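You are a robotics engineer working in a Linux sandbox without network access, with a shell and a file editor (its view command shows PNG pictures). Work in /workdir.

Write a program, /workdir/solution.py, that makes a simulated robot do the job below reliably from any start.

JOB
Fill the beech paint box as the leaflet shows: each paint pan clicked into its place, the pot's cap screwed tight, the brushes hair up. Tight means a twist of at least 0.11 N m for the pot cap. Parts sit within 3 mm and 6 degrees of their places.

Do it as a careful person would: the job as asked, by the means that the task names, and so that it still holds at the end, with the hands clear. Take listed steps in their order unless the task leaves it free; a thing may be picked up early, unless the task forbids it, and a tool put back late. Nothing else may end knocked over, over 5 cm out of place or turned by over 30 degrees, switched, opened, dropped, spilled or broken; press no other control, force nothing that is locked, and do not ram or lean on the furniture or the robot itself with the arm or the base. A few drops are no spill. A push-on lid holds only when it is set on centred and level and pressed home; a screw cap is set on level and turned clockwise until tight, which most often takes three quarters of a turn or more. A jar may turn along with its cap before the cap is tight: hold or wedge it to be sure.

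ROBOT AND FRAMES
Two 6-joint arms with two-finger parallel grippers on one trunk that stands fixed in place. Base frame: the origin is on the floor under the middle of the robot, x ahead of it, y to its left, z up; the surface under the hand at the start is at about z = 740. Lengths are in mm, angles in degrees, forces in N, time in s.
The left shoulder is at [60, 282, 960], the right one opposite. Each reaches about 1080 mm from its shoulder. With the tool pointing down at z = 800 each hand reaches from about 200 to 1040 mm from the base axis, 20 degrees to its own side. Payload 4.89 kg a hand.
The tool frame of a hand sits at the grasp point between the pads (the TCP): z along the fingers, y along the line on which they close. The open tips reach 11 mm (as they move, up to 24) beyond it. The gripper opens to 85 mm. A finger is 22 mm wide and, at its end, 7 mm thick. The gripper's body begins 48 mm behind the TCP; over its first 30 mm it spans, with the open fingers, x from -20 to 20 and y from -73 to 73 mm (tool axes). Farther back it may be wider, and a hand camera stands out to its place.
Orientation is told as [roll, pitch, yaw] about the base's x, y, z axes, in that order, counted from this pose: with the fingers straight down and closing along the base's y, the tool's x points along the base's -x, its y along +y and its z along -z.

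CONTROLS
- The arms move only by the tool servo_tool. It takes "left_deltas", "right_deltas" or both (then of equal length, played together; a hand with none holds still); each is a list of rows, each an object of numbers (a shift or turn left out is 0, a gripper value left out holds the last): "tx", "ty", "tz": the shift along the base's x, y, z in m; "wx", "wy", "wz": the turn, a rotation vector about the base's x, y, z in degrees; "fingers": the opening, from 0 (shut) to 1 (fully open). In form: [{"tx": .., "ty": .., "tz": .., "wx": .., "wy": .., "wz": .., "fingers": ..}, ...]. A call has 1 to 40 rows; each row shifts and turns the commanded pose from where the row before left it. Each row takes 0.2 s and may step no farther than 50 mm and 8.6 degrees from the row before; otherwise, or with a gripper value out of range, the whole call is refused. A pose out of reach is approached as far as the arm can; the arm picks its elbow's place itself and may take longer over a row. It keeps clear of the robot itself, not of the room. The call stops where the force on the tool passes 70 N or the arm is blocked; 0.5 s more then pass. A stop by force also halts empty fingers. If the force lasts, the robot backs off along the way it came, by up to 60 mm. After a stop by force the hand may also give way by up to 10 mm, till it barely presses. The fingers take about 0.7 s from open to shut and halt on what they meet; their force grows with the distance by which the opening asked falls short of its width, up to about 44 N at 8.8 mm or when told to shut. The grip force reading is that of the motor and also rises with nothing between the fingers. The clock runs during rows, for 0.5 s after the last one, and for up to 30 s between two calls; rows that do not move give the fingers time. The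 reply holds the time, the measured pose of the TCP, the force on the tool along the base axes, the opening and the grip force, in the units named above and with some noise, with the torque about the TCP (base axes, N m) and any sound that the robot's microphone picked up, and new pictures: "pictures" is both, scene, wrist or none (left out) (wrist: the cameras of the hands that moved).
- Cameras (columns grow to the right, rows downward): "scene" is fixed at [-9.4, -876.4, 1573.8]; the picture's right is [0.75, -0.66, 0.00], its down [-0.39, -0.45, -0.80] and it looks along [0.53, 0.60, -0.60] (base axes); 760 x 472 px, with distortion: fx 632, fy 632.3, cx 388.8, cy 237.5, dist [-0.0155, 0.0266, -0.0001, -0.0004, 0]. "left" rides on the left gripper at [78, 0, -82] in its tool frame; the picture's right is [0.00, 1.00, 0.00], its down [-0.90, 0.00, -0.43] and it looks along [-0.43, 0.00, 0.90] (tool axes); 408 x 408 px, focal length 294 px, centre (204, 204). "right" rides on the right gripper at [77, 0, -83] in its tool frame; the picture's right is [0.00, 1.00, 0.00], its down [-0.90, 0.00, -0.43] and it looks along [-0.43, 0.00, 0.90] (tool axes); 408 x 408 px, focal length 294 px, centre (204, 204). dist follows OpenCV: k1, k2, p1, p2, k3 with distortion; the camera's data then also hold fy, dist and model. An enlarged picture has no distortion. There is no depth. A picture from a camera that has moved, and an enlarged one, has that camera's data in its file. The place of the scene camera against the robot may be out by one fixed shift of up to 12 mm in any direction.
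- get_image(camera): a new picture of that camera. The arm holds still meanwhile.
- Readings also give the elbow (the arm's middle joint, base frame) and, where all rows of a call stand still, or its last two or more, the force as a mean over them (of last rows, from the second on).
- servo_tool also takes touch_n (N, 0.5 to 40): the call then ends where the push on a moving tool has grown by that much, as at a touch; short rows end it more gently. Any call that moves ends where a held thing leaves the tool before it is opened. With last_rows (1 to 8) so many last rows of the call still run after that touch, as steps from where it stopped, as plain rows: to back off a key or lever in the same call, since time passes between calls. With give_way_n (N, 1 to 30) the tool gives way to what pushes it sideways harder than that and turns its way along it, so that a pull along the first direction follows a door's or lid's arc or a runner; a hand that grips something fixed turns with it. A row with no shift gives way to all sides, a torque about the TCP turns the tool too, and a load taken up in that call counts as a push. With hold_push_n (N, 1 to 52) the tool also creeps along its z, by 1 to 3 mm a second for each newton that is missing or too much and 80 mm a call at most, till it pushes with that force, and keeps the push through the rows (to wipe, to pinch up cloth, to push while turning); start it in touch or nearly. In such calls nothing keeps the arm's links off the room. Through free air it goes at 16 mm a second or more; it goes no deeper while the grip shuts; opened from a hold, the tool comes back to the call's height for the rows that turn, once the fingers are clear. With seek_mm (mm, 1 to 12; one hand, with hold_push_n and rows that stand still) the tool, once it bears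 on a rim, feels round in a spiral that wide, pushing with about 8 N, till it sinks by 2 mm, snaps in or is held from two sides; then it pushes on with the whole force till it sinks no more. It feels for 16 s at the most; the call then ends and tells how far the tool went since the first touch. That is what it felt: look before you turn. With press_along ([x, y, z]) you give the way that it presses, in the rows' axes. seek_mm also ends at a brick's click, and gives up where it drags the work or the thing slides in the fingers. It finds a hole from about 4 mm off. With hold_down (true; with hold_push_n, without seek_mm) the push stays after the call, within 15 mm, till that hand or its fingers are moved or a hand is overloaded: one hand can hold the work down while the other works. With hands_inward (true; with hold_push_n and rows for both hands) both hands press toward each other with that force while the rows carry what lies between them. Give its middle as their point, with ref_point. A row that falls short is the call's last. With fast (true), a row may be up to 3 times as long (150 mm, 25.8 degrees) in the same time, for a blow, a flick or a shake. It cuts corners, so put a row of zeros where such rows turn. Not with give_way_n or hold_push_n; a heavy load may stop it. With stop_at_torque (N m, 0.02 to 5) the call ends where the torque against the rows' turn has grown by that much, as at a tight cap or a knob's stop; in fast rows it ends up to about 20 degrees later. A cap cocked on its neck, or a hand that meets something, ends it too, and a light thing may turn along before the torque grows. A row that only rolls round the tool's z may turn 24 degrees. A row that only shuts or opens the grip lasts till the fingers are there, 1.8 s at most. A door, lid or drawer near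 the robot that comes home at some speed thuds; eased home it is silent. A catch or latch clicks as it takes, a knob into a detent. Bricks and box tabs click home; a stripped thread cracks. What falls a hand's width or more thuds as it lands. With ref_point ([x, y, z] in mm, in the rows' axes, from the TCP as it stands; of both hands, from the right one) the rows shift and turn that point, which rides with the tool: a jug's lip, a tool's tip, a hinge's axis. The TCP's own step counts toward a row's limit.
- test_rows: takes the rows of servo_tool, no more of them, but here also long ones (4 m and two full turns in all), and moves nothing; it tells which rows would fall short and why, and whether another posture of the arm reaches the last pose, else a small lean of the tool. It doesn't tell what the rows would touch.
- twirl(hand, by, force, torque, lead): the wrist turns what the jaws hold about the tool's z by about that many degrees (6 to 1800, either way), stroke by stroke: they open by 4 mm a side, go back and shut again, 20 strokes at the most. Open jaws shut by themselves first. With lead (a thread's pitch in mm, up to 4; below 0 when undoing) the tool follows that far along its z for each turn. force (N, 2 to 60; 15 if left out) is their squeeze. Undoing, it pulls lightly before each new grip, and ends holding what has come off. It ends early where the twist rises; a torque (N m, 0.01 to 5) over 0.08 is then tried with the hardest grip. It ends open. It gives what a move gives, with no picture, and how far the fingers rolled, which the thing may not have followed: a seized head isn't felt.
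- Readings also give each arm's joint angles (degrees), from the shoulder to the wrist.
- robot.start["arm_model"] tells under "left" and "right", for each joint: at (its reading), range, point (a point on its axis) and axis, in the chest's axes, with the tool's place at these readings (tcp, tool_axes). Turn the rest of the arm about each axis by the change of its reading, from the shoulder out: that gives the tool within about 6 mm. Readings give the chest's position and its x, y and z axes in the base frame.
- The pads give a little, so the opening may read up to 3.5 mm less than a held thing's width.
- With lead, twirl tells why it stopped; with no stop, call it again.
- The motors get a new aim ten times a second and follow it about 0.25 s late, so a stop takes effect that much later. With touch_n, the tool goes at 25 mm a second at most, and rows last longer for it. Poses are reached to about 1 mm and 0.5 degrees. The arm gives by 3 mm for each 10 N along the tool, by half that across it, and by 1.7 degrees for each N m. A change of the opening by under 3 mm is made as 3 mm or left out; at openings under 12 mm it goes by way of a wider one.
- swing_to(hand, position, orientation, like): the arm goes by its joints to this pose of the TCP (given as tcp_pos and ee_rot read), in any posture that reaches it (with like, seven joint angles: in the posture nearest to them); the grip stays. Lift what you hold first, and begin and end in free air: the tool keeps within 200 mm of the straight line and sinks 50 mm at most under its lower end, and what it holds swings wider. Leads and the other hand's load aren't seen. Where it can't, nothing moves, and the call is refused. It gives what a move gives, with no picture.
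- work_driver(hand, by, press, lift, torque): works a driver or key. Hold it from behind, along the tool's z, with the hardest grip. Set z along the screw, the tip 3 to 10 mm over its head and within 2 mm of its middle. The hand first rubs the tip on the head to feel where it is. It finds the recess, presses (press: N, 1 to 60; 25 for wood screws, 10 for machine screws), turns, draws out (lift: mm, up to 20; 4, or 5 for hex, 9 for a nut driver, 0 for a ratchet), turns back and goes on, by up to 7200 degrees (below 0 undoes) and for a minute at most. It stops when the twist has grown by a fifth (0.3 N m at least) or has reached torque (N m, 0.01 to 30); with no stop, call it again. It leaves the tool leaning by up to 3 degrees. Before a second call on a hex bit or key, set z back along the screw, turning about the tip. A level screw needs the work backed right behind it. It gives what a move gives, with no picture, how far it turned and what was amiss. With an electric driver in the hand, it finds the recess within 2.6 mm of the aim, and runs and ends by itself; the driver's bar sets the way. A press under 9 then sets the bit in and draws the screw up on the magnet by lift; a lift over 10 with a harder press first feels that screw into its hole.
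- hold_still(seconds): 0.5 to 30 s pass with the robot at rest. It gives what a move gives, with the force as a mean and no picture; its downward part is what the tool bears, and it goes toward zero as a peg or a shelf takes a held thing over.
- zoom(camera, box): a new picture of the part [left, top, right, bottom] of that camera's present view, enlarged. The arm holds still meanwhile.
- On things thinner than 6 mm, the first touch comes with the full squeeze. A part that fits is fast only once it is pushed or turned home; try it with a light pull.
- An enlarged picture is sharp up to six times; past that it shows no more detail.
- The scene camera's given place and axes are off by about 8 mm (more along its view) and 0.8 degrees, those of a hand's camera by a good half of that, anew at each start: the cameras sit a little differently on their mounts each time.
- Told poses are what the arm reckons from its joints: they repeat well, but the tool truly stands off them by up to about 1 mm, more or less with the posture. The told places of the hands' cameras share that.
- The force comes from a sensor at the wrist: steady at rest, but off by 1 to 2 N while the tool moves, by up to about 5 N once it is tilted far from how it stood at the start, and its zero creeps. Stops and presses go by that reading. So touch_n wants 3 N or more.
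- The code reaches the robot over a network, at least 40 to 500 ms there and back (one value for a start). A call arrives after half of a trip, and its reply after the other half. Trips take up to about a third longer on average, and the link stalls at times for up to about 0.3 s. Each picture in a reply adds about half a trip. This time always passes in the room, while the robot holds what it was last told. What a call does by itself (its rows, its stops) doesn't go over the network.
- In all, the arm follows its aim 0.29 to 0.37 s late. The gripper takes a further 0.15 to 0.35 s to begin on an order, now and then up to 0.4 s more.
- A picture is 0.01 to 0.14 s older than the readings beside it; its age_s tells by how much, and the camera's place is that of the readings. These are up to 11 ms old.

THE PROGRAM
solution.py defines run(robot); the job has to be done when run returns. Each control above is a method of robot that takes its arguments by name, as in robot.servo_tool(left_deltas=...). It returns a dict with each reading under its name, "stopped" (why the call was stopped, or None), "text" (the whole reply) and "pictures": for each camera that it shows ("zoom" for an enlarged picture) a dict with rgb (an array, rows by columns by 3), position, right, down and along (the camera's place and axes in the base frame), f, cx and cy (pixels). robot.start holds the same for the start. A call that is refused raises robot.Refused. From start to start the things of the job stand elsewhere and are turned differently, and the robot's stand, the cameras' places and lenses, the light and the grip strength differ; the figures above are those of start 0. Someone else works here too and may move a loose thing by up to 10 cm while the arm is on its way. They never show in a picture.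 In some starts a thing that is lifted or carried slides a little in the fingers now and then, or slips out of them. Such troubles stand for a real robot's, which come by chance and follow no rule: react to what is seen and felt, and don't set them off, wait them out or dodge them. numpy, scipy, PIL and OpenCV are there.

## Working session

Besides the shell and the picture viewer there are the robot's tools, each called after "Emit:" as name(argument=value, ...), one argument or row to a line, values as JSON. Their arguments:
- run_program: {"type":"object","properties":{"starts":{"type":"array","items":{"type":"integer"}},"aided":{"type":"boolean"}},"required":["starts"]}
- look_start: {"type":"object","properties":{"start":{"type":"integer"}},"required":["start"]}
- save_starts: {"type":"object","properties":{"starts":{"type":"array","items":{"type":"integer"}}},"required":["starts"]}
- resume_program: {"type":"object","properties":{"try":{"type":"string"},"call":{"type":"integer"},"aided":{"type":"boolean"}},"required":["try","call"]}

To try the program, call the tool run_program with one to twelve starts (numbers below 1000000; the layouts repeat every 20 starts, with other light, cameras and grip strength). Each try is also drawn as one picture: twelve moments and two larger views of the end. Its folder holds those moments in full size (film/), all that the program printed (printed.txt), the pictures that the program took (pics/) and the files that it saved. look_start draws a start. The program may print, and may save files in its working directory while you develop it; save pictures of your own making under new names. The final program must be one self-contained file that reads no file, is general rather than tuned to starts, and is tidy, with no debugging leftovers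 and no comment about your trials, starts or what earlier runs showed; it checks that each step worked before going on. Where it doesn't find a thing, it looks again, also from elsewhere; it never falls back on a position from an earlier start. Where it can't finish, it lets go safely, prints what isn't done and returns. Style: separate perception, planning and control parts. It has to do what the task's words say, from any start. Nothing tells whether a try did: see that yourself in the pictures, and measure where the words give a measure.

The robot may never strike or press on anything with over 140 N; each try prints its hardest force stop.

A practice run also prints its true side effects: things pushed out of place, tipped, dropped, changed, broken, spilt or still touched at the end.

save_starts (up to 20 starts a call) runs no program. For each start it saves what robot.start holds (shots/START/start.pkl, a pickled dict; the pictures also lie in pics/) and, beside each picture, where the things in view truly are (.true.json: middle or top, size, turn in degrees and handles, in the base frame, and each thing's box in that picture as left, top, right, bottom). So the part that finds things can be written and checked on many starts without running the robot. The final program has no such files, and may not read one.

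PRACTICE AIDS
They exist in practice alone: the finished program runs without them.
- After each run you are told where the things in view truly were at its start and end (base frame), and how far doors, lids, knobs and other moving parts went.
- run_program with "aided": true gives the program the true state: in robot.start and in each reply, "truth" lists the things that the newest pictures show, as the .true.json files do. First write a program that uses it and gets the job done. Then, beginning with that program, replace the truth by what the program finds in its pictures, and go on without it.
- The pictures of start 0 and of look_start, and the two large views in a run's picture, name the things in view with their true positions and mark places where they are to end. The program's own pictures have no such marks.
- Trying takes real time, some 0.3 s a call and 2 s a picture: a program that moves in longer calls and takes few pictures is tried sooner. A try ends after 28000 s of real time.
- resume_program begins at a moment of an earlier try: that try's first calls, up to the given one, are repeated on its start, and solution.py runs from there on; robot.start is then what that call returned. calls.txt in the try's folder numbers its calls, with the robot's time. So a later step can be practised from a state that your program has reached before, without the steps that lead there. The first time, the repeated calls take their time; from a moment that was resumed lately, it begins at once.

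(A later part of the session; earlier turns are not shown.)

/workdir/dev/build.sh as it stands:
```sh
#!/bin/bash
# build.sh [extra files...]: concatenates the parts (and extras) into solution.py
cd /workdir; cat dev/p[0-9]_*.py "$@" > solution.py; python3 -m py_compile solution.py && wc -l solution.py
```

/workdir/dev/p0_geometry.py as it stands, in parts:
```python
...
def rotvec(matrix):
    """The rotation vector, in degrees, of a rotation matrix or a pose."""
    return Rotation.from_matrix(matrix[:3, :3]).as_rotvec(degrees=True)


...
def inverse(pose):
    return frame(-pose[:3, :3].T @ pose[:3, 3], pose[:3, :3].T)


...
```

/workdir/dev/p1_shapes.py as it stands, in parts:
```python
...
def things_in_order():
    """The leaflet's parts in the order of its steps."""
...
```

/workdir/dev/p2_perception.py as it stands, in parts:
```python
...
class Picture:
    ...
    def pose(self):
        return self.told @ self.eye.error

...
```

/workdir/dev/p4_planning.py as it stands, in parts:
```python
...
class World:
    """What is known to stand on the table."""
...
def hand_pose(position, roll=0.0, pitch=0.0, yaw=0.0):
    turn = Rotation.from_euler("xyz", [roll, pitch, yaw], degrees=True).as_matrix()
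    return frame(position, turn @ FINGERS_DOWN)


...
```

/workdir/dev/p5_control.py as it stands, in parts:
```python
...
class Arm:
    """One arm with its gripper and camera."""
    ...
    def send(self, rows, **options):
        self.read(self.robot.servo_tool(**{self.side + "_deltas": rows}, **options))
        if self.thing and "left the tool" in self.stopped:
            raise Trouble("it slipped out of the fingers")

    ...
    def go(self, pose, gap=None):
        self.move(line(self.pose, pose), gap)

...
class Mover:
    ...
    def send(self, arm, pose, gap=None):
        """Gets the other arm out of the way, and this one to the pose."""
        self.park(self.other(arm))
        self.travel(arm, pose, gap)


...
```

Emit:
run_program(
  starts=[0,1,2],
  aided=true,
)

```text
start 0: the program ran to its end; ended at 942 s after 627 calls; force stops 0; side effects: paint brush red is still touched; picture: runs/010_start0/film.png
truly, at the start (base frame, mm): beech paint box middle [682.0, 7.0, 763.0], turned 101.0 degrees; red paintbrush middle [752.0, -280.0, 756.0], turned -176.0 degrees; green paintbrush middle [801.0, -273.0, 756.0], turned 8.0 degrees; mixing dish middle [656.0, -218.0, 748.0], turned -136.0 degrees; square water pot middle [884.0, -345.0, 762.0], turned 105.0 degrees; block eraser middle [572.0, -172.0, 748.0], turned 151.0 degrees; yellow paint pan middle [846.0, 403.0, 745.0], turned 40.0 degrees; orange paint pan middle [778.0, 237.0, 745.0], turned 154.0 degrees; red paint pan middle [849.0, 102.0, 745.0], turned 100.0 degrees; pink paint pan middle [561.0, 240.0, 745.0], turned 120.0 degrees; purple paint pan middle [717.0, 228.0, 745.0], turned -91.0 degrees; blue paint pan middle [778.0, 305.0, 745.0], turned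 -109.0 degrees; teal paint pan middle [563.0, 421.0, 745.0], turned -152.0 degrees; green paint pan middle [922.0, 288.0, 745.0], turned 117.0 degrees; beige paint pan middle [639.0, 231.0, 745.0], turned 33.0 degrees; brown paint pan middle [816.0, -19.0, 745.0], turned -4.0 degrees
truly, at the end (base frame, mm): beech paint box middle [656.0, -9.0, 763.0], turned 84.0 degrees; red paintbrush middle [644.0, -105.0, 871.0], turned -105.0 degrees; green paintbrush middle [801.0, -273.0, 756.0], turned 8.0 degrees; mixing dish middle [701.0, 70.0, 763.0], turned -133.0 degrees; square water pot middle [632.0, 76.0, 770.0], turned 84.0 degrees; block eraser middle [598.0, -7.0, 763.0], turned 84.0 degrees; yellow paint pan middle [635.0, -109.0, 766.0], turned -96.0 degrees; orange paint pan middle [637.0, -86.0, 766.0], turned 84.0 degrees; red paint pan middle [640.0, -64.0, 766.0], turned 83.0 degrees; pink paint pan middle [642.0, -41.0, 766.0], turned 84.0 degrees; purple paint pan middle [645.0, -18.0, 766.0], turned -96.0 degrees; blue paint pan middle [647.0, 4.0, 766.0], turned -96.0 degrees; teal paint pan middle [689.0, -115.0, 766.0], turned 84.0 degrees; green paint pan middle [692.0, -92.0, 766.0], turned 84.0 degrees; beige paint pan middle [694.0, -70.0, 766.0], turned 84.0 degrees; brown paint pan middle [697.0, -47.0, 766.0], turned -97.0 degrees
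46.1]
chest position: [-0.0, -0.1, 960.1]
chest axes: [[1.0, 0.0, 0.0], [0.0, 1.0, 0.0], [0.0, 0.0, 1.0]]
fingers rolled: 711.0
strokes: 5
stopped: the grip shut on nothing
[914s p324] twirl [631.0, 86.5, 820.4] [-4.0, -0.9, -10.2] F [0.3, -0.1, 0.8] M [-0.03, 0.08, 0.01] gap 0.0 35.1 | the jaws are shut, and hold nothing {'fingers rolled': 0.0, 'strokes': 0}
[914s p324] : 0.1
left_joint angles: [-18.9, 19.1, 0.0, 104.0, 94.3, 36.2, 39.2]
left_elbow: [193.8, 457.9, 1361.9]
right_tcp_pos: [631.0, 86.5, 820.4]
right_ee_rot: [-4.0, -0.9, -10.2]
right_wrist_force: [0.3, -0.1, 0.8]
right_mean force: [0.27, 0.0, 1.05]
right_moment: [-0.03, 0.08, 0.01]
right_finger_gap: 0.0
right_grip_force: 35.1
right_joint angles: [32.6, 47.8, 0.0, 69.6, 115.3, 93.6, 42.9]
right_elbow: [320.9, -244.0, 1246.1]
chest position: [-0.0, -0.1, 960.1]
chest axes: [[1.0, 0.0, 0.0], [0.0, 1.0, 0.0], [0.0, 0.0, 1.0]]
fingers rolled: 0.0
strokes: 0
stopped: the jaws are shut, and hold nothing
[917s p324] twirl [631.0, 86.5, 820.4] [-4.0, -0.9, -10.2] F [0.1, -0.2, 1.1] M [0.0, 0.05, 0.01] gap 0.0 35.7 | the jaws are shut, and hold nothing {'fingers rolled': 0.0, 'strokes': 0}
[917s p324] ce: 0.1
left_joint angles: [-18.9, 19.1, 0.0, 104.0, 94.3, 36.2, 39.2]
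left_elbow: [193.8, 457.9, 1361.9]
right_tcp_pos: [631.0, 86.5, 820.4]
right_ee_rot: [-4.0, -0.9, -10.2]
right_wrist_force: [0.1, -0.2, 1.1]
right_mean force: [0.22, 0.0, 1.01]
right_moment: [0.0, 0.05, 0.01]
right_finger_gap: 0.0
right_grip_force: 35.7
right_joint angles: [32.6, 47.8, 0.0, 69.6, 115.3, 93.6, 42.9]
right_elbow: [320.9, -244.0, 1246.1]
chest position: [-0.0, -0.1, 960.1]
chest axes: [[1.0, 0.0, 0.0], [0.0, 1.0, 0.0], [0.0, 0.0, 1.0]]
fingers rolled: 0.0
strokes: 0
stopped: the jaws are shut, and hold nothing
[920s p325] seated 0.2 105 [-0.85 -0.11  0.01 -0.63  0.24  0.06] [ 0.01 -0.93 -0.14]
[920s p325] plan red brush right True [-13.41   0.    61.75   0.   126.     0.  ] 9.0
[928s p326] lying red brush 0.69 [-0.53  0.86 -0.69] [-0.37  0.03  0.8  -0.06  0.06 -0.  ]
[934s p326] gripped [752.6, -274.8, 768.5] [-2.0, 36.2, -85.1] F [0.6, -0.2, 1.3] M [-0.09, 0.06, 0.07] gap 8.3 44.1 |  {}
[941s p328] box 0.08 833 [-14.31   7.54   0.38  -0.04  -0.02   5.14]
[941s p328] TROUBLE red brush the box is gone
[941s p328]  [399.1, 479.9, 1020.5] [-0.4, 0.2, 0.1] F [0.8, 0.2, 0.4] M [-0.03, 0.1, 0.0] gap 84.8 0.1 |  {}
[941s p328]  [645.8, -93.2, 866.0] [0.6, -54.1, -99.1] F [1.3, 0.6, -0.5] M [-0.08, 0.1, -0.14] gap 8.3 43.8 |  {}

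start 1: the program ran to its end; ended at 182 s after 121 calls; force stops 0; side effects: paint yellow is still touched; picture: runs/010_start1/film.png
truly, at the start (base frame, mm): beech paint box middle [682.0, -60.0, 763.0], turned -89.0 degrees; red paintbrush middle [690.0, -356.0, 756.0], turned -157.0 degrees; green paintbrush middle [734.0, -334.0, 756.0], turned 27.0 degrees; mixing dish middle [569.0, -272.0, 748.0], turned 158.0 degrees; square water pot middle [582.0, -357.0, 762.0], turned 91.0 degrees; block eraser middle [699.0, -518.0, 748.0], turned 75.0 degrees; yellow paint pan middle [785.0, 401.0, 745.0], turned 142.0 degrees; orange paint pan middle [721.0, 360.0, 745.0], turned -139.0 degrees; red paint pan middle [722.0, 225.0, 745.0], turned -90.0 degrees; pink paint pan middle [938.0, 156.0, 745.0], turned -111.0 degrees; purple paint pan middle [551.0, 241.0, 745.0], turned 113.0 degrees; blue paint pan middle [660.0, -247.0, 745.0], turned 90.0 degrees; teal paint pan middle [655.0, 101.0, 745.0], turned -86.0 degrees; green paint pan middle [453.0, 83.0, 745.0], turned -141.0 degrees; beige paint pan middle [712.0, 125.0, 745.0], turned -29.0 degrees; brown paint pan middle [724.0, -242.0, 745.0], turned -73.0 degrees
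truly, at the end (base frame, mm): beech paint box middle [587.0, -80.0, 763.0], turned -74.0 degrees; red paintbrush middle [690.0, -356.0, 756.0], turned -157.0 degrees; green paintbrush middle [734.0, -334.0, 756.0], turned 27.0 degrees; mixing dish middle [569.0, -272.0, 748.0], turned 158.0 degrees; square water pot middle [582.0, -357.0, 762.0], turned 91.0 degrees; block eraser middle [699.0, -518.0, 748.0], turned 75.0 degrees; yellow paint pan middle [691.0, 41.0, 811.0], turned 91.0 degrees; orange paint pan middle [721.0, 360.0, 745.0], turned -139.0 degrees; red paint pan middle [722.0, 225.0, 745.0], turned -90.0 degrees; pink paint pan middle [938.0, 156.0, 745.0], turned -111.0 degrees; purple paint pan middle [551.0, 241.0, 745.0], turned 113.0 degrees; blue paint pan middle [660.0, -247.0, 745.0], turned 90.0 degrees; teal paint pan middle [655.0, 101.0, 745.0], turned -86.0 degrees; green paint pan middle [453.0, 83.0, 745.0], turned -141.0 degrees; beige paint pan middle [712.0, 125.0, 745.0], turned -29.0 degrees; brown paint pan middle [724.0, -242.0, 745.0], turned -73.0 degrees
[134s p54] recb red brush 0.69 [-0.54  0.85 -0.63] [ 690.63 -355.06  756.04] [ 0.42 -0.91 -0.  ]
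[144s p62] recb green brush 0.76 [ 0.3  -0.27 -0.7 ] [ 733.74 -333.76  756.02] [ 0.42 -0.91 -0.01]
[164s p68] tables [np.float64(739.6434360758088), np.float64(740.0729961331116)] cpu 14.001995608
[164s p68] eraser (array([ 700.01, -517.29,  748.25]), array([ 0., -0.,  1.]))
[164s p68] dish (array([ 569.51, -270.81,  748.52]), array([-0., -0.,  1.]))
[164s p68] pot (array([ 582.57, -356.6 ,  762.12]), array([-0., -0.,  1.]))
[164s p68] cap (array([ 855.8 , -447.83,  746.89]), array([-0.,  0.,  1.]))
[164s p68] red brush (array([ 690.44, -355.62,  755.76]), array([ 0.42, -0.91, -0.  ]))
[164s p68] green brush (array([ 734.23, -334.09,  755.45]), array([ 0.42, -0.91, -0.01]))
[164s p68] plan yellow pan left True [  0.    0.   28.4 180.   -0.    0. ] 29.9
[170s p69] lying yellow pan 0.83 [ 0.53  1.56 -0.33] [ 0.52  0.36  0.49  0.    0.15 -0.04]
[177s p69] gripped [784.8, 401.1, 768.4] [-0.1, -0.5, -37.8] F [1.0, 0.1, 0.7] M [0.0, 0.16, -0.02] gap 30.0 28.7 |  {}
[177s p70] grip 0.7 [ 0.45  0.58  0.09 -0.    0.02 -0.1 ] [  0.41  -0.57  28.26 179.93   0.22  -0.41]
[181s p72] box 0.05 1602 [ 5.11 -5.43 -0.27 -0.07 -0.02  3.86]
[181s p72] TROUBLE yellow pan the box is gone
[181s p72]  [691.7, 40.6, 834.2] [0.1, -0.2, -88.7] F [0.4, 1.2, -0.1] M [-0.14, 0.1, -0.02] gap 30.0 28.7 |  {}

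start 2: the program ran to its end; ended at 583 s after 460 calls; force stops 0; side effects: paint grey is still touched; picture: runs/010_start2/film.png
truly, at the start (base frame, mm): beech paint box middle [583.0, 57.0, 763.0], turned -162.0 degrees; red paintbrush middle [596.0, -200.0, 756.0], turned -174.0 degrees; green paintbrush middle [644.0, -192.0, 756.0], turned 10.0 degrees; mixing dish middle [480.0, -111.0, 748.0], turned -148.0 degrees; square water pot middle [661.0, -347.0, 762.0], turned 152.0 degrees; block eraser middle [436.0, -226.0, 748.0], turned 78.0 degrees; yellow paint pan middle [686.0, 272.0, 745.0], turned -110.0 degrees; orange paint pan middle [733.0, 361.0, 745.0], turned -62.0 degrees; red paint pan middle [527.0, 477.0, 745.0], turned 101.0 degrees; pink paint pan middle [694.0, -93.0, 745.0], turned 143.0 degrees; purple paint pan middle [627.0, 206.0, 745.0], turned -71.0 degrees; blue paint pan middle [538.0, 252.0, 745.0], turned 121.0 degrees; teal paint pan middle [646.0, 377.0, 745.0], turned 84.0 degrees; green paint pan middle [587.0, 341.0, 745.0], turned -110.0 degrees; beige paint pan middle [545.0, 198.0, 745.0], turned 99.0 degrees; brown paint pan middle [855.0, 239.0, 745.0], turned -116.0 degrees
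truly, at the end (base frame, mm): beech paint box middle [583.0, 58.0, 763.0], turned -162.0 degrees; red paintbrush middle [596.0, -200.0, 756.0], turned -174.0 degrees; green paintbrush middle [644.0, -192.0, 756.0], turned 10.0 degrees; block eraser middle [436.0, -226.0, 748.0], turned 78.0 degrees; yellow paint pan middle [682.0, 79.0, 766.0], turned -162.0 degrees; orange paint pan middle [661.0, 72.0, 766.0], turned -162.0 degrees; red paint pan middle [639.0, 65.0, 766.0], turned 18.0 degrees; pink paint pan middle [617.0, 58.0, 766.0], turned -162.0 degrees; purple paint pan middle [596.0, 51.0, 766.0], turned -162.0 degrees; blue paint pan middle [574.0, 44.0, 767.0], turned 18.0 degrees; teal paint pan middle [665.0, 131.0, 766.0], turned 18.0 degrees; green paint pan middle [644.0, 124.0, 766.0], turned -162.0 degrees; beige paint pan middle [622.0, 117.0, 766.0], turned 18.0 degrees; brown paint pan middle [601.0, 110.0, 766.0], turned -162.0 degrees; grey paint pan middle [579.0, 104.0, 773.0], turned -162.0 degrees; black paint pan middle [401.0, 162.0, 745.0], turned -115.0 degrees
.73 211 [-0.29  0.18 -0.07] [-0.01 -0.66 -0.01]
[557s p235] miss [ 0.25 -0.15  0.11  0.27 -0.21 -0.42]
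[559s p235] touch at 2.2 [579.0, 103.6, 791.3] [-0.3, -0.1, 17.7] F [0.4, 0.6, 1.7] M [-0.13, 0.04, 0.02] gap 30.0 36.8 | stopped in row 4 (left hand): the force on the tool changed by as much as was asked; the c {}
[560s p237] box 0.95 592 [-0.04  0.21 -0.02 -0.01 -0.01 -0.04]
[560s p237] load 0.71 0.83 211 [-0.52  0.08  0.13] [-0.06 -0.46  0.05]
[560s p237] miss [ 0.74 -0.21  2.22  0.28 -0.1  -0.38]
[563s p239] box 0.95 550 [-0.21 -0.    0.11  0.01  0.01  0.02]
[563s p239] load 0.72 0.82 211 [-0.63  0.12 -0.15] [-0.01 -0.69 -0.02]
[563s p239] miss [-0.45 -0.3  -0.68 -0.14  0.19  0.1 ]
[565s p241] box 0.93 570 [ 0.25 -0.12 -0.08  0.03  0.04  0.04]
[565s p241] load 0.72 0.83 211 [-0.2   0.03  0.23] [ 0.01 -0.22 -0.03]
[565s p241] miss [-0.22  0.54  1.01  0.23 -0.14  0.06]
[567s p243] box 0.92 552 [-0.25 -0.03 -0.1  -0.04 -0.01 -0.03]
[567s p243] load 0.65 0.84 211 [-0.65  0.26  0.18] [ 0.02 -0.49 -0.05]
[567s p243] miss [ 0.81 -0.15 -0.41 -0.13  0.17  0.09]
[570s p245] box 0.95 570 [ 0.31  0.22  0.24  0.01 -0.01 -0.01]
[570s p245] load 0.75 0.83 211 [-0.54 -0.2   0.03] [-0.01 -0.46 -0.04]
[572s p245] touch at 4.1 [580.3, 103.5, 793.3] [0.0, 0.1, 18.2] F [-0.4, 0.3, -0.1] M [-0.08, 0.01, 0.0] gap 30.0 36.9 | stopped in row 3 (left hand): the force on the tool changed by as much as was asked; the c {}
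[573s p247] box 0.94 603 [-0.1  -0.31 -0.11  0.02 -0.04 -0.01]
[573s p247] load 0.7 0.83 211 [-0.43  0.26  0.11] [-0.04 -0.33  0.03]
[573s p247] miss [-1.36 -0.42  2.29 -0.06 -0.29  0.11]
[576s p249] box 0.94 570 [-0.16 -0.01  0.02  0.    0.05  0.02]
[576s p249] load 0.67 0.83 211 [-0.55  0.35 -0.08] [-0.01 -0.35 -0.01]
[576s p249] miss [ 0.69  0.65 -0.23 -0.06 -0.34  0.09]
[578s p251] box 0.93 570 [ 0.25  0.01 -0.01 -0.02 -0.03 -0.03]
[578s p251] load 0.71 0.83 211 [-0.47  0.46  0.25] [-0.05 -0.45  0.03]
[578s p251] miss [-0.23 -0.11  0.55 -0.04  0.39 -0.38]
[581s p251] touch at 2.3 [579.8, 103.6, 791.4] [0.0, -0.6, 17.7] F [0.0, 0.6, 1.0] M [-0.13, 0.0, 0.01] gap 30.0 36.6 | stopped in row 4 (left hand): the force on the tool changed by as much as was asked; the c {}
[582s p253] box 0.96 592 [-0.68 -0.15  0.12  0.04  0.01 -0.16]
[582s p253] load 0.71 0.83 211 [-0.81 -0.03  0.02] [ 0.02 -0.24 -0.02]
[582s p253] TROUBLE grey pan it does not go in
[582s p253]  [579.2, 103.8, 797.3] [0.0, -0.6, 17.7] F [0.9, 1.0, -0.7] M [-0.14, 0.12, -0.02] gap 30.0 37.1 |  {}
```

```bash
cd /workdir; grep -E "touch at|press|seated|TROUBLE|witness|twirl|plan " runs/010_start0/printed.txt | cut -c1-230 | sed 's/stopped in row.*asked; the c//' | tail -n +1 | head -120
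```

```text
[165s p68] plan yellow pan left True [  0.    0.   28.4   0.  180.    0. ] 29.9
[193s p74] touch at 1.7 [692.3, -95.4, 790.5] [0.0, 0.1, -79.1] F [0.0, 0.2, 0.7] M [-0.04, -0.01, 0.02] gap 30.1 44.0 |  {}
[196s p74] press [692.4, -95.4, 790.5] [0.0, 0.1, -79.1] F [0.2, 0.5, 1.5] M [-0.04, 0.08, 0.02] gap 30.1 43.6 |  {}
[199s p74] press2 [692.2, -95.3, 787.5] [0.0, 0.0, -79.1] F [-1.1, 1.0, 3.5] M [-0.14, -0.05, 0.05] gap 30.1 44.1 | stopped in row 13 (left hand): the force on the tool changed by as much as was asked; the  {'heard': 'snap'}
[202s p75] seated 0.95 214 [ 0.26  0.33  0.12  0.09 -1.22  0.19] [ 0.51  1.44 -0.54]
[202s p75] plan orange pan left True [  0.    0.   28.4 180.   -0.    0. ] 29.9
[230s p87] touch at 2.0 [687.7, -72.5, 792.0] [0.4, 0.3, -78.8] F [0.2, -0.2, 1.2] M [-0.01, -0.01, 0.03] gap 30.1 44.0 |  {}
[246s p97] touch at 2.0 [688.4, -72.7, 792.0] [0.3, 0.3, -78.8] F [0.3, -0.5, 0.6] M [0.04, 0.04, 0.01] gap 30.1 43.8 |  {}
[253s p101] touch at 1.8 [688.3, -72.5, 791.7] [0.6, -0.1, -78.8] F [0.1, -0.4, 1.2] M [0.02, -0.01, 0.0] gap 30.1 43.6 |  {}
[256s p101] press [688.0, -72.3, 790.6] [0.5, -0.1, -78.8] F [0.3, 0.3, 2.0] M [-0.07, 0.11, 0.02] gap 30.1 43.7 |  {'heard': 'snap'}
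[259s p102] seated 0.95 214 [-0.12 -0.19  0.13 -0.17  1.26  0.14] [-0.05  1.34 -0.05]
[259s p102] plan red pan left False [  0.     0.    26.63 127.28 127.28   0.  ] 18.8
[282s p104] plan red pan left True [  0.    0.   28.4 180.   -0.    0. ] 29.9
[302s p110] touch at 1.9 [683.9, -51.2, 791.3] [0.0, 0.0, -78.9] F [0.6, 0.3, 1.2] M [-0.07, 0.07, 0.0] gap 30.1 44.2 |  {}
[317s p120] touch at 1.5 [683.9, -51.5, 791.1] [-0.3, 0.4, -78.9] F [-0.1, -0.2, 1.2] M [-0.02, -0.05, 0.01] gap 30.1 43.9 |  {}
[319s p120] press [684.3, -51.5, 789.7] [-0.1, 0.3, -78.8] F [-1.2, 0.9, 2.0] M [-0.09, -0.14, 0.06] gap 30.1 43.6 |  {'heard': 'snap'}
[323s p121] seated 0.95 214 [ 0.24 -0.12  0.08 -0.1   1.17 -0.13] [-0.62  1.08 -0.27]
[323s p121] plan pink pan left True [  0.    0.   28.4 180.   -0.    0. ] 29.9
[344s p128] witness 0.86 [212, 77] [ 0.09 -0.69  0.28 -0.13 -0.39 -0.09]
[347s p133] witness 0.84 [212, 45] [ 0.39  0.31 -0.13 -0.12  0.21  0.1 ]
[353s p138] witness 0.81 [212, 47] [-0.04  0.12 -0.01 -0.04  0.13  0.16]
[357s p138] touch at 1.9 [679.4, -27.4, 791.0] [-0.2, -0.1, -78.7] F [0.3, 0.2, 1.1] M [-0.04, 0.01, 0.02] gap 30.1 43.7 |  {}
[362s p145] witness 0.85 [212, 44] [-0.22  0.42 -0.16 -0.01  0.2  -0.04]
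[366s p150] witness 0.82 [212, 59] [-0.25 -0.14 -0.02 -0.05 -0.46 -0.2 ]
[371s p155] witness 0.8 [212, 43] [0.03 0.04 0.14 0.06 0.06 0.14]
[375s p155] touch at 1.6 [679.3, -27.8, 790.8] [-0.2, -0.1, -78.7] F [0.3, 0.3, 1.5] M [-0.09, -0.01, 0.0] gap 30.1 44.2 |  {}
[378s p155] press [679.2, -27.8, 789.7] [-0.1, 0.0, -78.7] F [-0.8, 0.3, 1.4] M [0.0, -0.16, 0.0] gap 30.1 43.7 |  {'heard': 'snap'}
[381s p156] seated 0.94 214 [-0.18 -0.    0.13 -0.04  1.28  0.15] [-0.52  0.35  0.18]
[381s p156] plan purple pan left True [  0.    0.   28.4 180.   -0.    0. ] 29.9
[405s p162] touch at 1.6 [675.1, -6.2, 790.8] [0.1, 0.2, -78.6] F [0.0, 0.5, 1.4] M [-0.1, -0.02, 0.04] gap 30.1 43.6 |  {}
[408s p162] press [675.2, -6.3, 789.5] [0.0, 0.3, -78.7] F [-1.8, 0.6, 0.5] M [0.02, -0.06, -0.02] gap 30.1 44.1 |  {'heard': 'snap'}
[411s p163] seated 0.95 214 [-0.47  0.    0.09 -0.02  1.26  0.11] [-0.59 -0.3  -0.19]
[411s p163] plan blue pan left True [  0.    0.   28.4 180.   -0.    0. ] 29.9
[440s p175] touch at 1.7 [670.7, 15.8, 790.5] [0.0, 0.4, -78.7] F [0.4, 0.4, 1.5] M [-0.02, 0.02, 0.03] gap 30.1 43.7 |  {}
[442s p175] press [670.6, 16.1, 789.2] [-0.1, 0.4, -78.7] F [0.1, 0.6, 0.5] M [-0.08, 0.01, 0.02] gap 30.1 43.4 |  {'heard': 'snap'}
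[445s p176] seated 0.95 214 [-0.39  0.03  0.13 -0.07  1.44  0.04] [-0.31 -0.92 -0.32]
[445s p176] plan teal pan left True [  0.    0.   28.4   0.  180.    0. ] 29.9
[461s p178] TROUBLE teal pan it slipped out of the fingers
[467s p181] plan teal pan left True [  0.    0.   28.4   0.  180.    0. ] 29.9
[490s p188] witness 0.87 [212, 52] [ 0.    0.9  -1.97  0.23  0.32  0.14]
[493s p193] witness 0.85 [212, 52] [ 0.01 -0.21 -0.11  0.18 -0.5   0.05]
[498s p193] touch at 1.5 [747.2, -84.3, 793.5] [-0.1, 0.1, -78.8] F [0.0, 0.0, 1.8] M [-0.01, -0.04, 0.03] gap 30.1 43.7 |  {}
[501s p193] press [746.9, -84.3, 792.2] [-0.1, 0.0, -78.8] F [-0.9, 0.7, 3.2] M [-0.07, -0.08, 0.06] gap 30.1 43.5 | stopped in row 10 (left hand): the force on the tool changed by as much as was asked; the  {'heard': 'snap'}
[504s p194] seated 0.95 214 [ 0.52  0.24  0.12  0.05 -1.36 -0.03] [ 0.39 -1.06 -0.75]
[504s p194] plan green pan left True [  0.    0.   28.4 180.   -0.    0. ] 29.9
[531s p200] touch at 1.6 [742.3, -61.3, 791.7] [0.2, 0.2, -78.8] F [0.0, 0.5, 1.7] M [-0.07, 0.02, 0.02] gap 30.1 43.9 |  {}
[534s p200] press [742.1, -60.7, 790.6] [0.2, 0.1, -78.8] F [-0.6, 0.6, 3.7] M [-0.01, 0.11, 0.03] gap 30.1 44.3 |  {'heard': 'snap'}
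[537s p201] seated 0.95 214 [-0.22  0.04  0.08 -0.05  1.19  0.03] [ 0.56  0.01 -0.22]
[537s p201] plan beige pan left True [  0.    0.   28.4 180.   -0.    0. ] 29.9
[560s p209] touch at 1.1 [737.6, -39.4, 790.7] [0.0, 0.1, -78.8] F [0.6, 0.6, 1.9] M [-0.07, 0.05, 0.01] gap 30.1 44.3 |  {}
[563s p209] press [737.7, -39.2, 789.4] [0.0, 0.0, -78.7] F [0.3, 1.2, 3.9] M [-0.12, 0.12, 0.01] gap 30.1 43.8 |  {'heard': 'snap'}
[566s p210] seated 0.95 214 [-0.2   0.08  0.07 -0.01  1.14  0.04] [0.05 0.64 0.2 ]
[566s p210] plan brown pan left True [  0.    0.   28.4 180.   -0.    0. ] 29.9
[588s p217] witness 0.85 [212, 52] [ 0.2  -0.89 -0.41  0.05 -0.31  0.21]
[592s p222] witness 0.83 [212, 40] [-0.2   0.49 -0.26 -0.27  0.05 -0.15]
[597s p227] witness 0.81 [212, 52] [ 0.25  0.01 -0.04 -0.06 -0.18  0.2 ]
[601s p232] witness 0.82 [212, 38] [ 0.18 -0.03 -0.07 -0.12  0.2  -0.08]
[606s p237] witness 0.82 [212, 56] [-0.11  0.19  0.04  0.03  0.13 -0.07]
[610s p237] touch at 1.3 [733.5, -17.2, 791.0] [-0.4, -0.3, -79.3] F [0.2, 0.1, 1.9] M [-0.03, -0.02, 0.03] gap 30.1 43.8 |  {}
[613s p237] press [733.6, -17.5, 789.7] [-0.2, -0.3, -79.2] F [-0.5, 0.9, 3.2] M [-0.06, -0.09, 0.04] gap 30.1 43.8 |  {'heard': 'snap'}
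[616s p238] seated 0.95 214 [-0.    0.1   0.07 -0.04  1.1  -0.5 ] [-0.16  0.59 -0.38]
[616s p238] plan grey pan left True [  0.    0.   28.4 180.   -0.    0. ] 29.9
[643s p246] touch at 1.5 [728.7, 4.9, 791.1] [0.2, 0.0, -78.8] F [0.6, -0.1, 1.1] M [0.0, 0.06, -0.01] gap 30.1 43.7 |  {}
[646s p246] press [729.1, 4.9, 791.1] [0.5, -0.1, -78.8] F [0.1, 0.4, 2.4] M [-0.01, 0.11, 0.0] gap 30.1 43.8 |  {}
[649s p246] press2 [728.9, 4.5, 787.7] [0.2, 0.1, -78.8] F [-0.8, 0.2, 4.0] M [-0.06, 0.01, 0.01] gap 30.1 43.7 | stopped in row 13 (left hand): the force on the tool changed by as much as was asked; the  {'heard': 'snap'}
[653s p247] seated 0.95 214 [-0.11 -0.08  0.14 -0.05  1.29  0.02] [-0.07 -0.09  0.09]
[653s p247] plan black pan left True [  0.    0.   28.4   0.  180.    0. ] 29.9
[667s p249] TROUBLE black pan it slipped out of the fingers
[699s p262] plan eraser right True [  0.     0.    30.76 180.    -0.     0.  ] 18.0
[729s p274] touch at 2.9 [626.3, -8.2, 788.5] [-0.2, 0.7, -78.8] F [0.1, -0.1, -0.4] M [0.01, 0.02, 0.0] gap 16.3 44.2 | stopped in row 4 (right hand): the force on the tool changed by as much as was asked; the  {}
[732s p275] seated 0.91 117 [ 0.52  0.32 -0.03 -0.05 -0.86  0.01] [-0.31  0.38  0.13]
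[732s p275] plan dish right True [  0.     0.    28.05 127.28 127.28   0.  ] 48.0
[755s p282] witness 0.72 [326, 86] [-0.23 -0.95 -0.32 -0.46  0.14  0.04]
[758s p287] witness 0.78 [326, 73] [-0.09  0.47  0.19  0.23 -0.11  0.04]
[763s p292] witness 0.81 [325, 73] [ 0.22 -0.19 -0.4  -0.19 -0.15  0.07]
[768s p292] touch at -0.3 [701.4, 96.0, 783.0] [-0.1, 0.0, -69.1] F [-0.3, -0.1, 2.0] M [0.02, -0.01, 0.0] gap 47.7 44.3 | stopped in row 6 (right hand): the force on the tool changed by as much as was asked; the  {}
[772s p293] seated 0.92 337 [-0.02  0.36  0.01  0.01  0.02  0.21] [-0.   -0.    0.27]
[772s p293] plan pot right True [  0.     0.    36.89 127.28 127.28   0.  ] 36.0
[802s p301] touch at 1.5 [632.8, 82.5, 785.5] [0.0, -0.1, -78.6] F [0.1, 0.2, 1.4] M [0.02, -0.05, 0.01] gap 36.0 43.3 | stopped in row 7 (right hand): the force on the tool changed by as much as was asked; the  {}
[806s p302] seated 0.79 324 [-0.09  0.51  0.71  0.78  0.    0.11] [-0.   -0.02  0.16]
[806s p302] plan cap right True [  0.     0.    25.59 127.28 127.28   0.  ] 34.3
[828s p309] witness 0.63 [155, 35] [-0.51 -0.82 -0.42 -0.39  0.13 -0.  ]
[832s p314] witness 0.69 [150, 29] [ 1.02  0.22  0.14  0.01 -0.91  0.04]
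[836s p319] witness 0.73 [151, 24] [-0.31  1.15  0.6   3.84  0.52 -0.04]
[841s p324] witness 0.76 [153, 23] [-0.09  0.19  0.3   0.18  0.15  0.  ]
[846s p324] touch at 4.9 [632.4, 83.9, 813.5] [-0.3, -3.6, -68.7] F [0.1, 0.2, 1.8] M [0.08, 0.01, 0.04] gap 33.9 43.2 | stopped in row 5 (right hand): the force on the tool changed by as much as was asked; the  {}
[912s p324] twirl [631.0, 86.5, 820.5] [-4.0, -0.9, -10.2] F [0.5, 0.0, 0.9] M [-0.03, 0.06, 0.02] gap 0.0 35.0 | the grip shut on nothing {'fingers rolled': 711.0, 'strokes': 5}
[914s p324] twirl [631.0, 86.5, 820.4] [-4.0, -0.9, -10.2] F [0.3, -0.1, 0.8] M [-0.03, 0.08, 0.01] gap 0.0 35.1 | the jaws are shut, and hold nothing {'fingers rolled': 0.0, 'strokes': 0}
[917s p324] twirl [631.0, 86.5, 820.4] [-4.0, -0.9, -10.2] F [0.1, -0.2, 1.1] M [0.0, 0.05, 0.01] gap 0.0 35.7 | the jaws are shut, and hold nothing {'fingers rolled': 0.0, 'strokes': 0}
[920s p325] seated 0.2 105 [-0.85 -0.11  0.01 -0.63  0.24  0.06] [ 0.01 -0.93 -0.14]
[920s p325] plan red brush right True [-13.41   0.    61.75   0.   126.     0.  ] 9.0
[941s p328] TROUBLE red brush the box is gone
```

View /workdir/runs/010_start0/film.png

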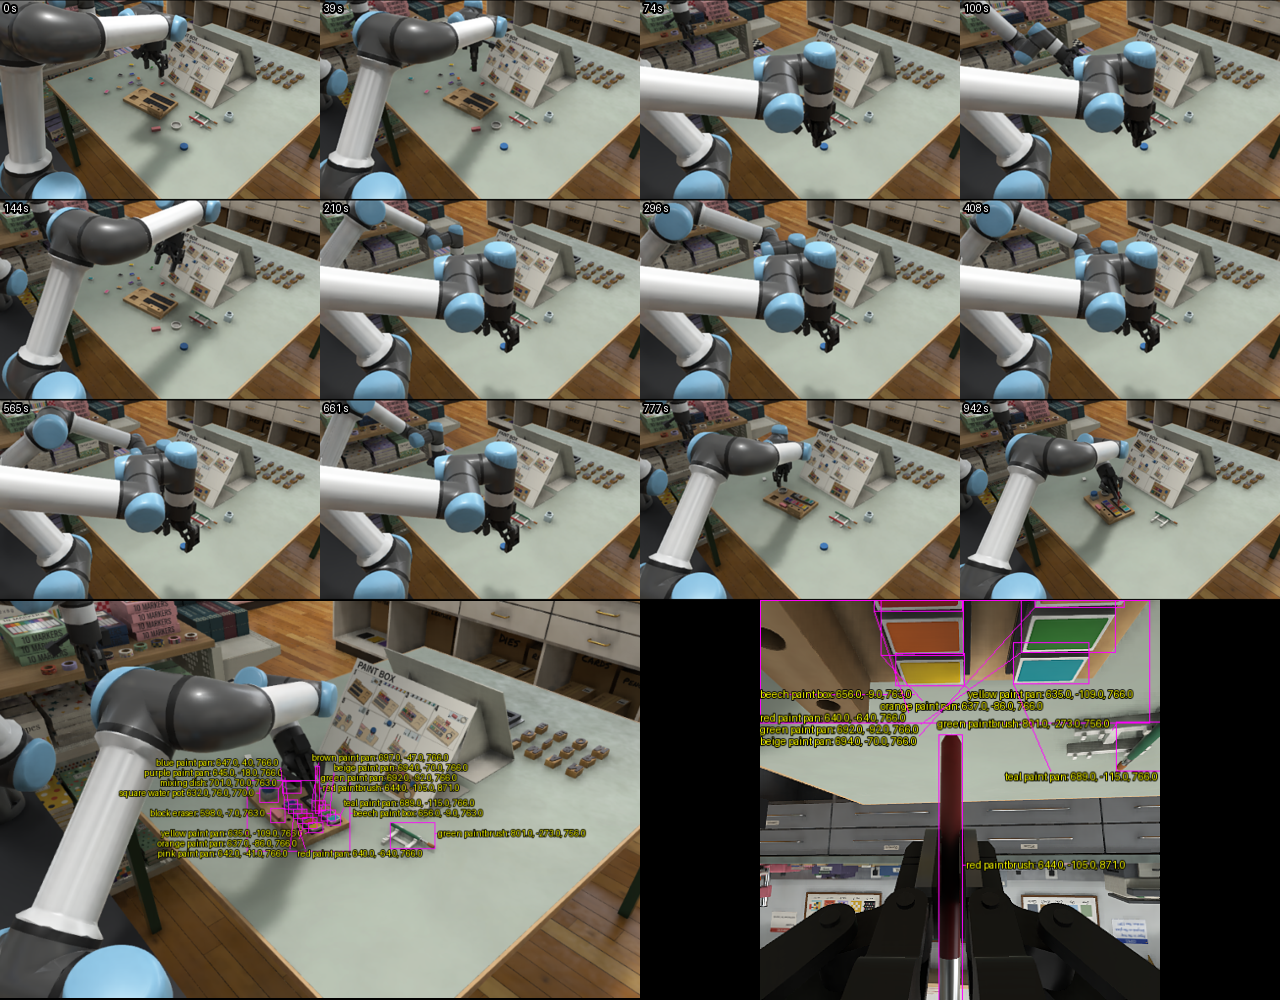

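```bash
cd /workdir; grep -E "touch at|press|TROUBLE|witness" runs/010_start2/printed.txt | sed 's/F \[.*gap/gap/; s/stopped in row.*the  *c*//' | cut -c1-150 | head -60; cat > dev/exp3.py <<'EOF'
def run(robot):
    world=World(things_in_order()); arm=Arm(robot,'left')
    base=hand_pose((640,120,860),yaw=20); arm.go(base); cmd=arm.pose[:3,3].copy()
    def seq(tag,steps,**o):
        nonlocal cmd
        out=[]
        for rows in steps:
            arm.send([dict(tx=r[0]/1000,ty=r[1]/1000,tz=r[2]/1000) for r in rows],**o); cmd=cmd+np.sum(rows,0)
            out.append(np.r_[arm.pose[:3,3]-cmd,rotvec(arm.pose@inverse(base))])
        print(tag); print(np.round(np.array(out).T,1))
    seq('zero',[[(0,0,0)]]*6)
    seq('updown',[[(0,0,5),(0,0,-5)]]*10)
    seq('up,0,down',[[(0,0,5),(0,0,0),(0,0,0),(0,0,-5)]]*10)
    seq('x.3',[[(.3,0,0)]]*8+[[(-.3,0,0)]]*8)
    seq('y.3',[[(0,.3,0)]]*8+[[(0,-.3,0)]]*8)
    seq('x1',[[(1,0,0)]]*5+[[(-1,0,0)]]*5)
    seq('down2',[[(0,0,-2)]]*10)
    seq('down2 touch',[[(0,0,-2)]]*10,touch_n=4)
    seq('up/down10 touch',[[(0,0,10)],[(0,0,-3.3)]*3]*6,touch_n=4)
EOF
dev/build.sh dev/debug.py dev/exp3.py
```

```text
[180s p75] touch at 1.8 [681.3, 77.9, 791.0] [0.0, 0.0, -162.1] gap 30.0 36.1 |  {}
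[183s p75] press [682.0, 77.6, 791.1] [0.0, -0.1, -162.1] gap 30.0 36.5 |  {}
[186s p75] press2 [682.2, 77.8, 787.2] [0.0, 0.1, -162.1] gap 30.0 36.8 | {'heard': 'snap'}
[213s p83] witness 0.82 [206, 76] [-1.11  0.48 -0.32 -0.03 -0.31  0.19]
[216s p88] witness 0.84 [211, 61] [-0.37  0.01  0.05 -0.22  0.7  -0.15]
[220s p88] touch at 1.4 [660.0, 71.0, 790.9] [0.2, -0.4, -161.8] gap 30.0 36.7 |  {}
[222s p88] press [660.0, 70.8, 789.5] [0.1, -0.2, -161.9] gap 30.0 37.1 |  {'heard': 'snap'}
[253s p96] witness 0.83 [206, 61] [-0.56  0.51  0.42 -0.   -0.63  0.16]
[256s p101] witness 0.81 [180, 61] [-0.14 -0.24 -0.04 -0.16  0.59 -0.14]
[260s p101] touch at 2.1 [638.7, 63.3, 790.2] [-0.3, -0.5, -161.9] gap 30.0 37.0 |  {}
[264s p108] witness 0.84 [181, 62] [-0.53  0.26 -0.78  0.03  0.14  0.05]
[268s p113] witness 0.83 [211, 62] [ 0.02 -0.    0.39  0.05  0.12 -0.04]
[272s p118] witness 0.8 [194, 61] [ 0.46 -0.17  0.06  0.15 -0.37  0.25]
[275s p123] witness 0.84 [181, 63] [-0.16  0.24 -0.05 -0.2   0.06 -0.21]
[280s p123] touch at 1.5 [638.1, 63.4, 789.9] [0.4, 0.3, -161.9] gap 30.0 36.7 |  {}
[282s p123] press [638.2, 63.5, 788.6] [0.2, 0.2, -162.1] gap 30.0 36.7 |  {'heard': 'snap'}
[315s p134] touch at 1.7 [617.2, 57.6, 790.2] [0.1, 0.1, 18.2] gap 30.0 37.4 | {}
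[317s p134] press [617.0, 57.4, 789.1] [0.0, 0.0, 18.1] gap 30.0 36.7 | {'heard': 'snap'}
[348s p147] touch at 1.7 [595.9, 51.1, 790.5] [-0.1, 0.1, 17.9] gap 30.0 36.8 | {}
[350s p147] press [596.1, 51.0, 789.5] [-0.1, 0.1, 17.9] gap 30.0 36.7 | {'heard': 'snap'}
[374s p155] witness 0.85 [191, 5] [-0.84  1.17  0.17  0.12 -0.16  0.1 ]
[377s p160] witness 0.85 [190, 3] [-0.   -0.63  0.32  0.11  0.09 -0.02]
[381s p160] touch at 2.0 [575.1, 44.1, 790.1] [-0.3, -0.4, 17.9] gap 30.0 36.5 | {}
[385s p167] witness 0.86 [191, 2] [-0.2   0.15 -0.09  0.03 -0.9   0.03]
[389s p172] witness 0.8 [190, 1] [-0.07 -0.11  0.2   0.07  0.95  0.03]
[392s p177] witness 0.78 [190, 3] [ 0.19  0.13 -0.36  0.01  0.25  0.02]
[396s p182] witness 0.83 [190, 2] [ 0.14 -0.11  0.29  0.13 -0.37  0.05]
[400s p182] touch at 1.8 [574.8, 44.8, 789.8] [-0.7, -0.7, 17.9] gap 30.0 37.0 | {}
[403s p182] press [574.9, 44.8, 789.8] [-0.7, -0.7, 17.9] gap 30.0 36.9 | {}
[406s p182] press2 [575.3, 44.7, 787.8] [-0.5, -0.9, 17.9] gap 30.0 37.0 | {}
[431s p189] touch at 1.9 [666.3, 131.6, 791.7] [-0.2, -0.1, 18.5] gap 30.0 36.5 |  {}
[445s p199] touch at 1.6 [666.6, 131.8, 791.6] [-0.5, -0.5, 18.5] gap 30.0 36.8 |  {}
[447s p199] press [666.5, 131.2, 790.3] [-0.4, -0.4, 18.4] gap 30.0 37.0 |  {'heard': 'snap'}
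[476s p212] touch at 1.5 [643.6, 124.5, 791.0] [-0.5, 0.0, 17.6] gap 30.0 36.9 |  {}
[478s p212] press [643.8, 124.6, 789.8] [-0.4, 0.0, 17.7] gap 30.0 36.8 |  {'heard': 'snap'}
[500s p219] touch at 1.8 [622.4, 117.5, 790.5] [0.3, -0.1, 18.0] gap 30.0 36.5 |  {}
[503s p219] press [622.4, 117.5, 789.3] [0.3, -0.2, 18.1] gap 30.0 37.1 |  {'heard': 'snap'}
[528s p226] touch at 1.7 [602.4, 110.9, 792.0] [0.3, -9.0, -162.0] gap 30.0 37.2 |  {}
[531s p226] press [603.1, 110.8, 791.9] [0.3, -9.0, -162.0] gap 30.0 36.8 |  {}
[534s p226] press2 [603.2, 111.1, 788.4] [0.1, -8.7, -161.9] gap 30.0 36.2 | {'heard': 'snap'}
[559s p235] touch at 2.2 [579.0, 103.6, 791.3] [-0.3, -0.1, 17.7] gap 30.0 36.8 |  {}
[572s p245] touch at 4.1 [580.3, 103.5, 793.3] [0.0, 0.1, 18.2] gap 30.0 36.9 |  {}
[581s p251] touch at 2.3 [579.8, 103.6, 791.4] [0.0, -0.6, 17.7] gap 30.0 36.6 |  {}
[582s p253] TROUBLE grey pan it does not go in
1768 solution.py
```

Emit:
run_program(
  starts=[2],
  aided=true,
)

```text
start 2: the program ran to its end; ended at 131 s after 101 calls; force stops 0; side effects: none; picture: runs/011_start2/film.png
truly, at the start (base frame, mm): beech paint box middle [583.0, 57.0, 763.0], turned -162.0 degrees; red paintbrush middle [596.0, -200.0, 756.0], turned -174.0 degrees; green paintbrush middle [644.0, -192.0, 756.0], turned 10.0 degrees; mixing dish middle [480.0, -111.0, 748.0], turned -148.0 degrees; square water pot middle [661.0, -347.0, 762.0], turned 152.0 degrees; block eraser middle [436.0, -226.0, 748.0], turned 78.0 degrees; yellow paint pan middle [686.0, 272.0, 745.0], turned -110.0 degrees; orange paint pan middle [733.0, 361.0, 745.0], turned -62.0 degrees; red paint pan middle [527.0, 477.0, 745.0], turned 101.0 degrees; pink paint pan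 middle [694.0, -93.0, 745.0], turned 143.0 degrees; purple paint pan middle [627.0, 206.0, 745.0], turned -71.0 degrees; blue paint pan middle [538.0, 252.0, 745.0], turned 121.0 degrees; teal paint pan middle [646.0, 377.0, 745.0], turned 84.0 degrees; green paint pan middle [587.0, 341.0, 745.0], turned -110.0 degrees; beige paint pan middle [545.0, 198.0, 745.0], turned 99.0 degrees; brown paint pan middle [855.0, 239.0, 745.0], turned -116.0 degrees
truly, at the end (base frame, mm): beech paint box middle [583.0, 57.0, 763.0], turned -162.0 degrees; red paintbrush middle [596.0, -200.0, 756.0], turned -174.0 degrees; green paintbrush middle [644.0, -192.0, 756.0], turned 10.0 degrees; mixing dish middle [480.0, -111.0, 748.0], turned -148.0 degrees; square water pot middle [661.0, -347.0, 762.0], turned 152.0 degrees; block eraser middle [436.0, -226.0, 748.0], turned 78.0 degrees; yellow paint pan middle [686.0, 272.0, 745.0], turned -110.0 degrees; orange paint pan middle [733.0, 361.0, 745.0], turned -62.0 degrees; red paint pan middle [527.0, 477.0, 745.0], turned 101.0 degrees; pink paint pan middle [694.0, -93.0, 745.0], turned 143.0 degrees; purple paint pan middle [627.0, 206.0, 745.0], turned -71.0 degrees; blue paint pan middle [538.0, 252.0, 745.0], turned 121.0 degrees; teal paint pan middle [646.0, 377.0, 745.0], turned 84.0 degrees; green paint pan middle [587.0, 341.0, 745.0], turned -110.0 degrees; beige paint pan middle [545.0, 198.0, 745.0], turned 99.0 degrees; brown paint pan middle [855.0, 239.0, 745.0], turned -116.0 degrees
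.  -0.  -0. ]
 [-0.2 -0.2 -0.2 -0.2 -0.2 -0.2 -0.2 -0.2 -0.2 -0.2]
 [-0.1 -0.1 -0.1 -0.1 -0.1 -0.1 -0.1 -0.1 -0.1 -0.1]]
x.3
[[ 0.3  0.  -0.3  0.2  0.7  0.4  0.1 -0.2  0.1  0.4  0.7  1.   0.4  0.7  0.8 -0.1]
 [ 0.3  0.3  0.3  1.4  0.8  0.9  0.9  0.9  0.9  0.9  0.9  0.9  1.2  1.1  0.1  0.6]
 [-0.5 -0.5 -0.5 -0.6 -0.3 -0.2 -0.3 -0.2 -0.2 -0.3 -0.2 -0.2 -0.2 -0.3 -0.2 -0.5]
 [-0.  -0.  -0.  -0.  -0.  -0.  -0.  -0.  -0.  -0.  -0.  -0.  -0.  -0.  -0.  -0. ]
 [-0.2 -0.2 -0.2 -0.2 -0.2 -0.2 -0.2 -0.2 -0.2 -0.2 -0.2 -0.2 -0.2 -0.2 -0.2 -0.2]
 [-0.1 -0.1 -0.1 -0.1 -0.1 -0.1 -0.1 -0.1 -0.1 -0.1 -0.1 -0.1 -0.1 -0.1 -0.1 -0.1]]
y.3
[[-0.1  0.4  0.4  0.4  0.4  0.9  0.9  0.9  0.9  0.9  0.9  0.6  0.6  0.6  0.6 -0.1]
 [ 0.3  1.   0.6  0.3  0.   0.8  0.4  0.1  0.4  0.7  1.   0.5  0.8  1.1  1.4  0.7]
 [-0.5 -0.5 -0.5 -0.5 -0.5 -0.5 -0.5 -0.5 -0.5 -0.5 -0.5 -0.3 -0.4 -0.4 -0.4 -0.3]
 [-0.  -0.  -0.  -0.  -0.  -0.  -0.  -0.  -0.  -0.  -0.  -0.  -0.  -0.  -0.  -0. ]
 [-0.2 -0.2 -0.2 -0.2 -0.2 -0.2 -0.2 -0.2 -0.2 -0.2 -0.2 -0.2 -0.2 -0.2 -0.2 -0.2]
 [-0.1 -0.1 -0.1 -0.1 -0.1 -0.1 -0.1 -0.1 -0.1 -0.1 -0.1 -0.1 -0.1 -0.1 -0.1 -0.1]]
x1
[[ 0.4  0.2  0.1  0.5  0.2  0.4  0.3  0.4  0.6 -0.1]
 [ 1.   1.   0.4  0.8  0.6  0.8  0.4  0.7  1.1  0.7]
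 [-0.4 -0.5 -0.4 -0.5 -0.4 -0.4 -0.4 -0.3 -0.4 -0.2]
 [-0.  -0.  -0.  -0.  -0.  -0.  -0.  -0.  -0.  -0. ]
 [-0.2 -0.2 -0.2 -0.2 -0.2 -0.2 -0.2 -0.2 -0.2 -0.2]
 [-0.1 -0.1 -0.1 -0.1 -0.1 -0.1 -0.1 -0.1 -0.1 -0.1]]
down2
[[ 0.1  0.2  0.1  0.   0.1  0.1  0.1  0.1  0.2 -0.1]
 [ 0.7  0.8  0.7  0.7  0.8  0.8  0.6  0.6  0.9  0.6]
 [-0.4 -0.7 -0.2 -0.2 -0.4 -0.4 -0.2 -0.4 -0.4 -0.3]
 [-0.  -0.  -0.  -0.  -0.  -0.  -0.  -0.  -0.  -0. ]
 [-0.2 -0.2 -0.2 -0.2 -0.2 -0.2 -0.2 -0.2 -0.2 -0.2]
 [-0.1 -0.1 -0.1 -0.1 -0.1 -0.1 -0.1 -0.1 -0.1 -0.1]]
down2 touch
[[ 0.1  0.   0.   0.1  0.1 -0.1  0.3  0.   0.1  0.3]
 [ 0.7  0.7  0.8  0.6  0.7  0.8  0.9  0.8  0.8  0.8]
 [-0.6 -0.6 -0.4 -0.2 -0.4 -0.1 -0.2 -0.2 -0.4 -0.3]
 [-0.  -0.  -0.  -0.  -0.  -0.  -0.  -0.  -0.  -0. ]
 [-0.2 -0.2 -0.2 -0.2 -0.2 -0.2 -0.2 -0.2 -0.2 -0.2]
 [-0.1 -0.1 -0.1 -0.1 -0.1 -0.1 -0.1 -0.1 -0.1 -0.1]]
up/down10 touch
[[ 0.1  0.3  0.1  0.3  0.3  0.3  0.4  0.6  0.7  0.6  0.7  0.3]
 [ 0.8  0.6  0.7  0.5  0.5  0.6  0.7  0.6  0.6  0.5  0.6  0.7]
 [-0.3 -0.   0.1  0.4 -0.5 -0.2 -0.   0.3  0.2 -0.1 -0.5 -0.7]
 [-0.  -0.  -0.  -0.  -0.  -0.  -0.  -0.  -0.  -0.  -0.   0. ]
 [-0.2 -0.2 -0.2 -0.2 -0.2 -0.2 -0.2 -0.2 -0.2 -0.2 -0.2 -0.1]
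 [-0.1 -0.1 -0.1 -0.1 -0.1 -0.1 -0.1 -0.1 -0.1 -0.1 -0.1 -0.1]]
```

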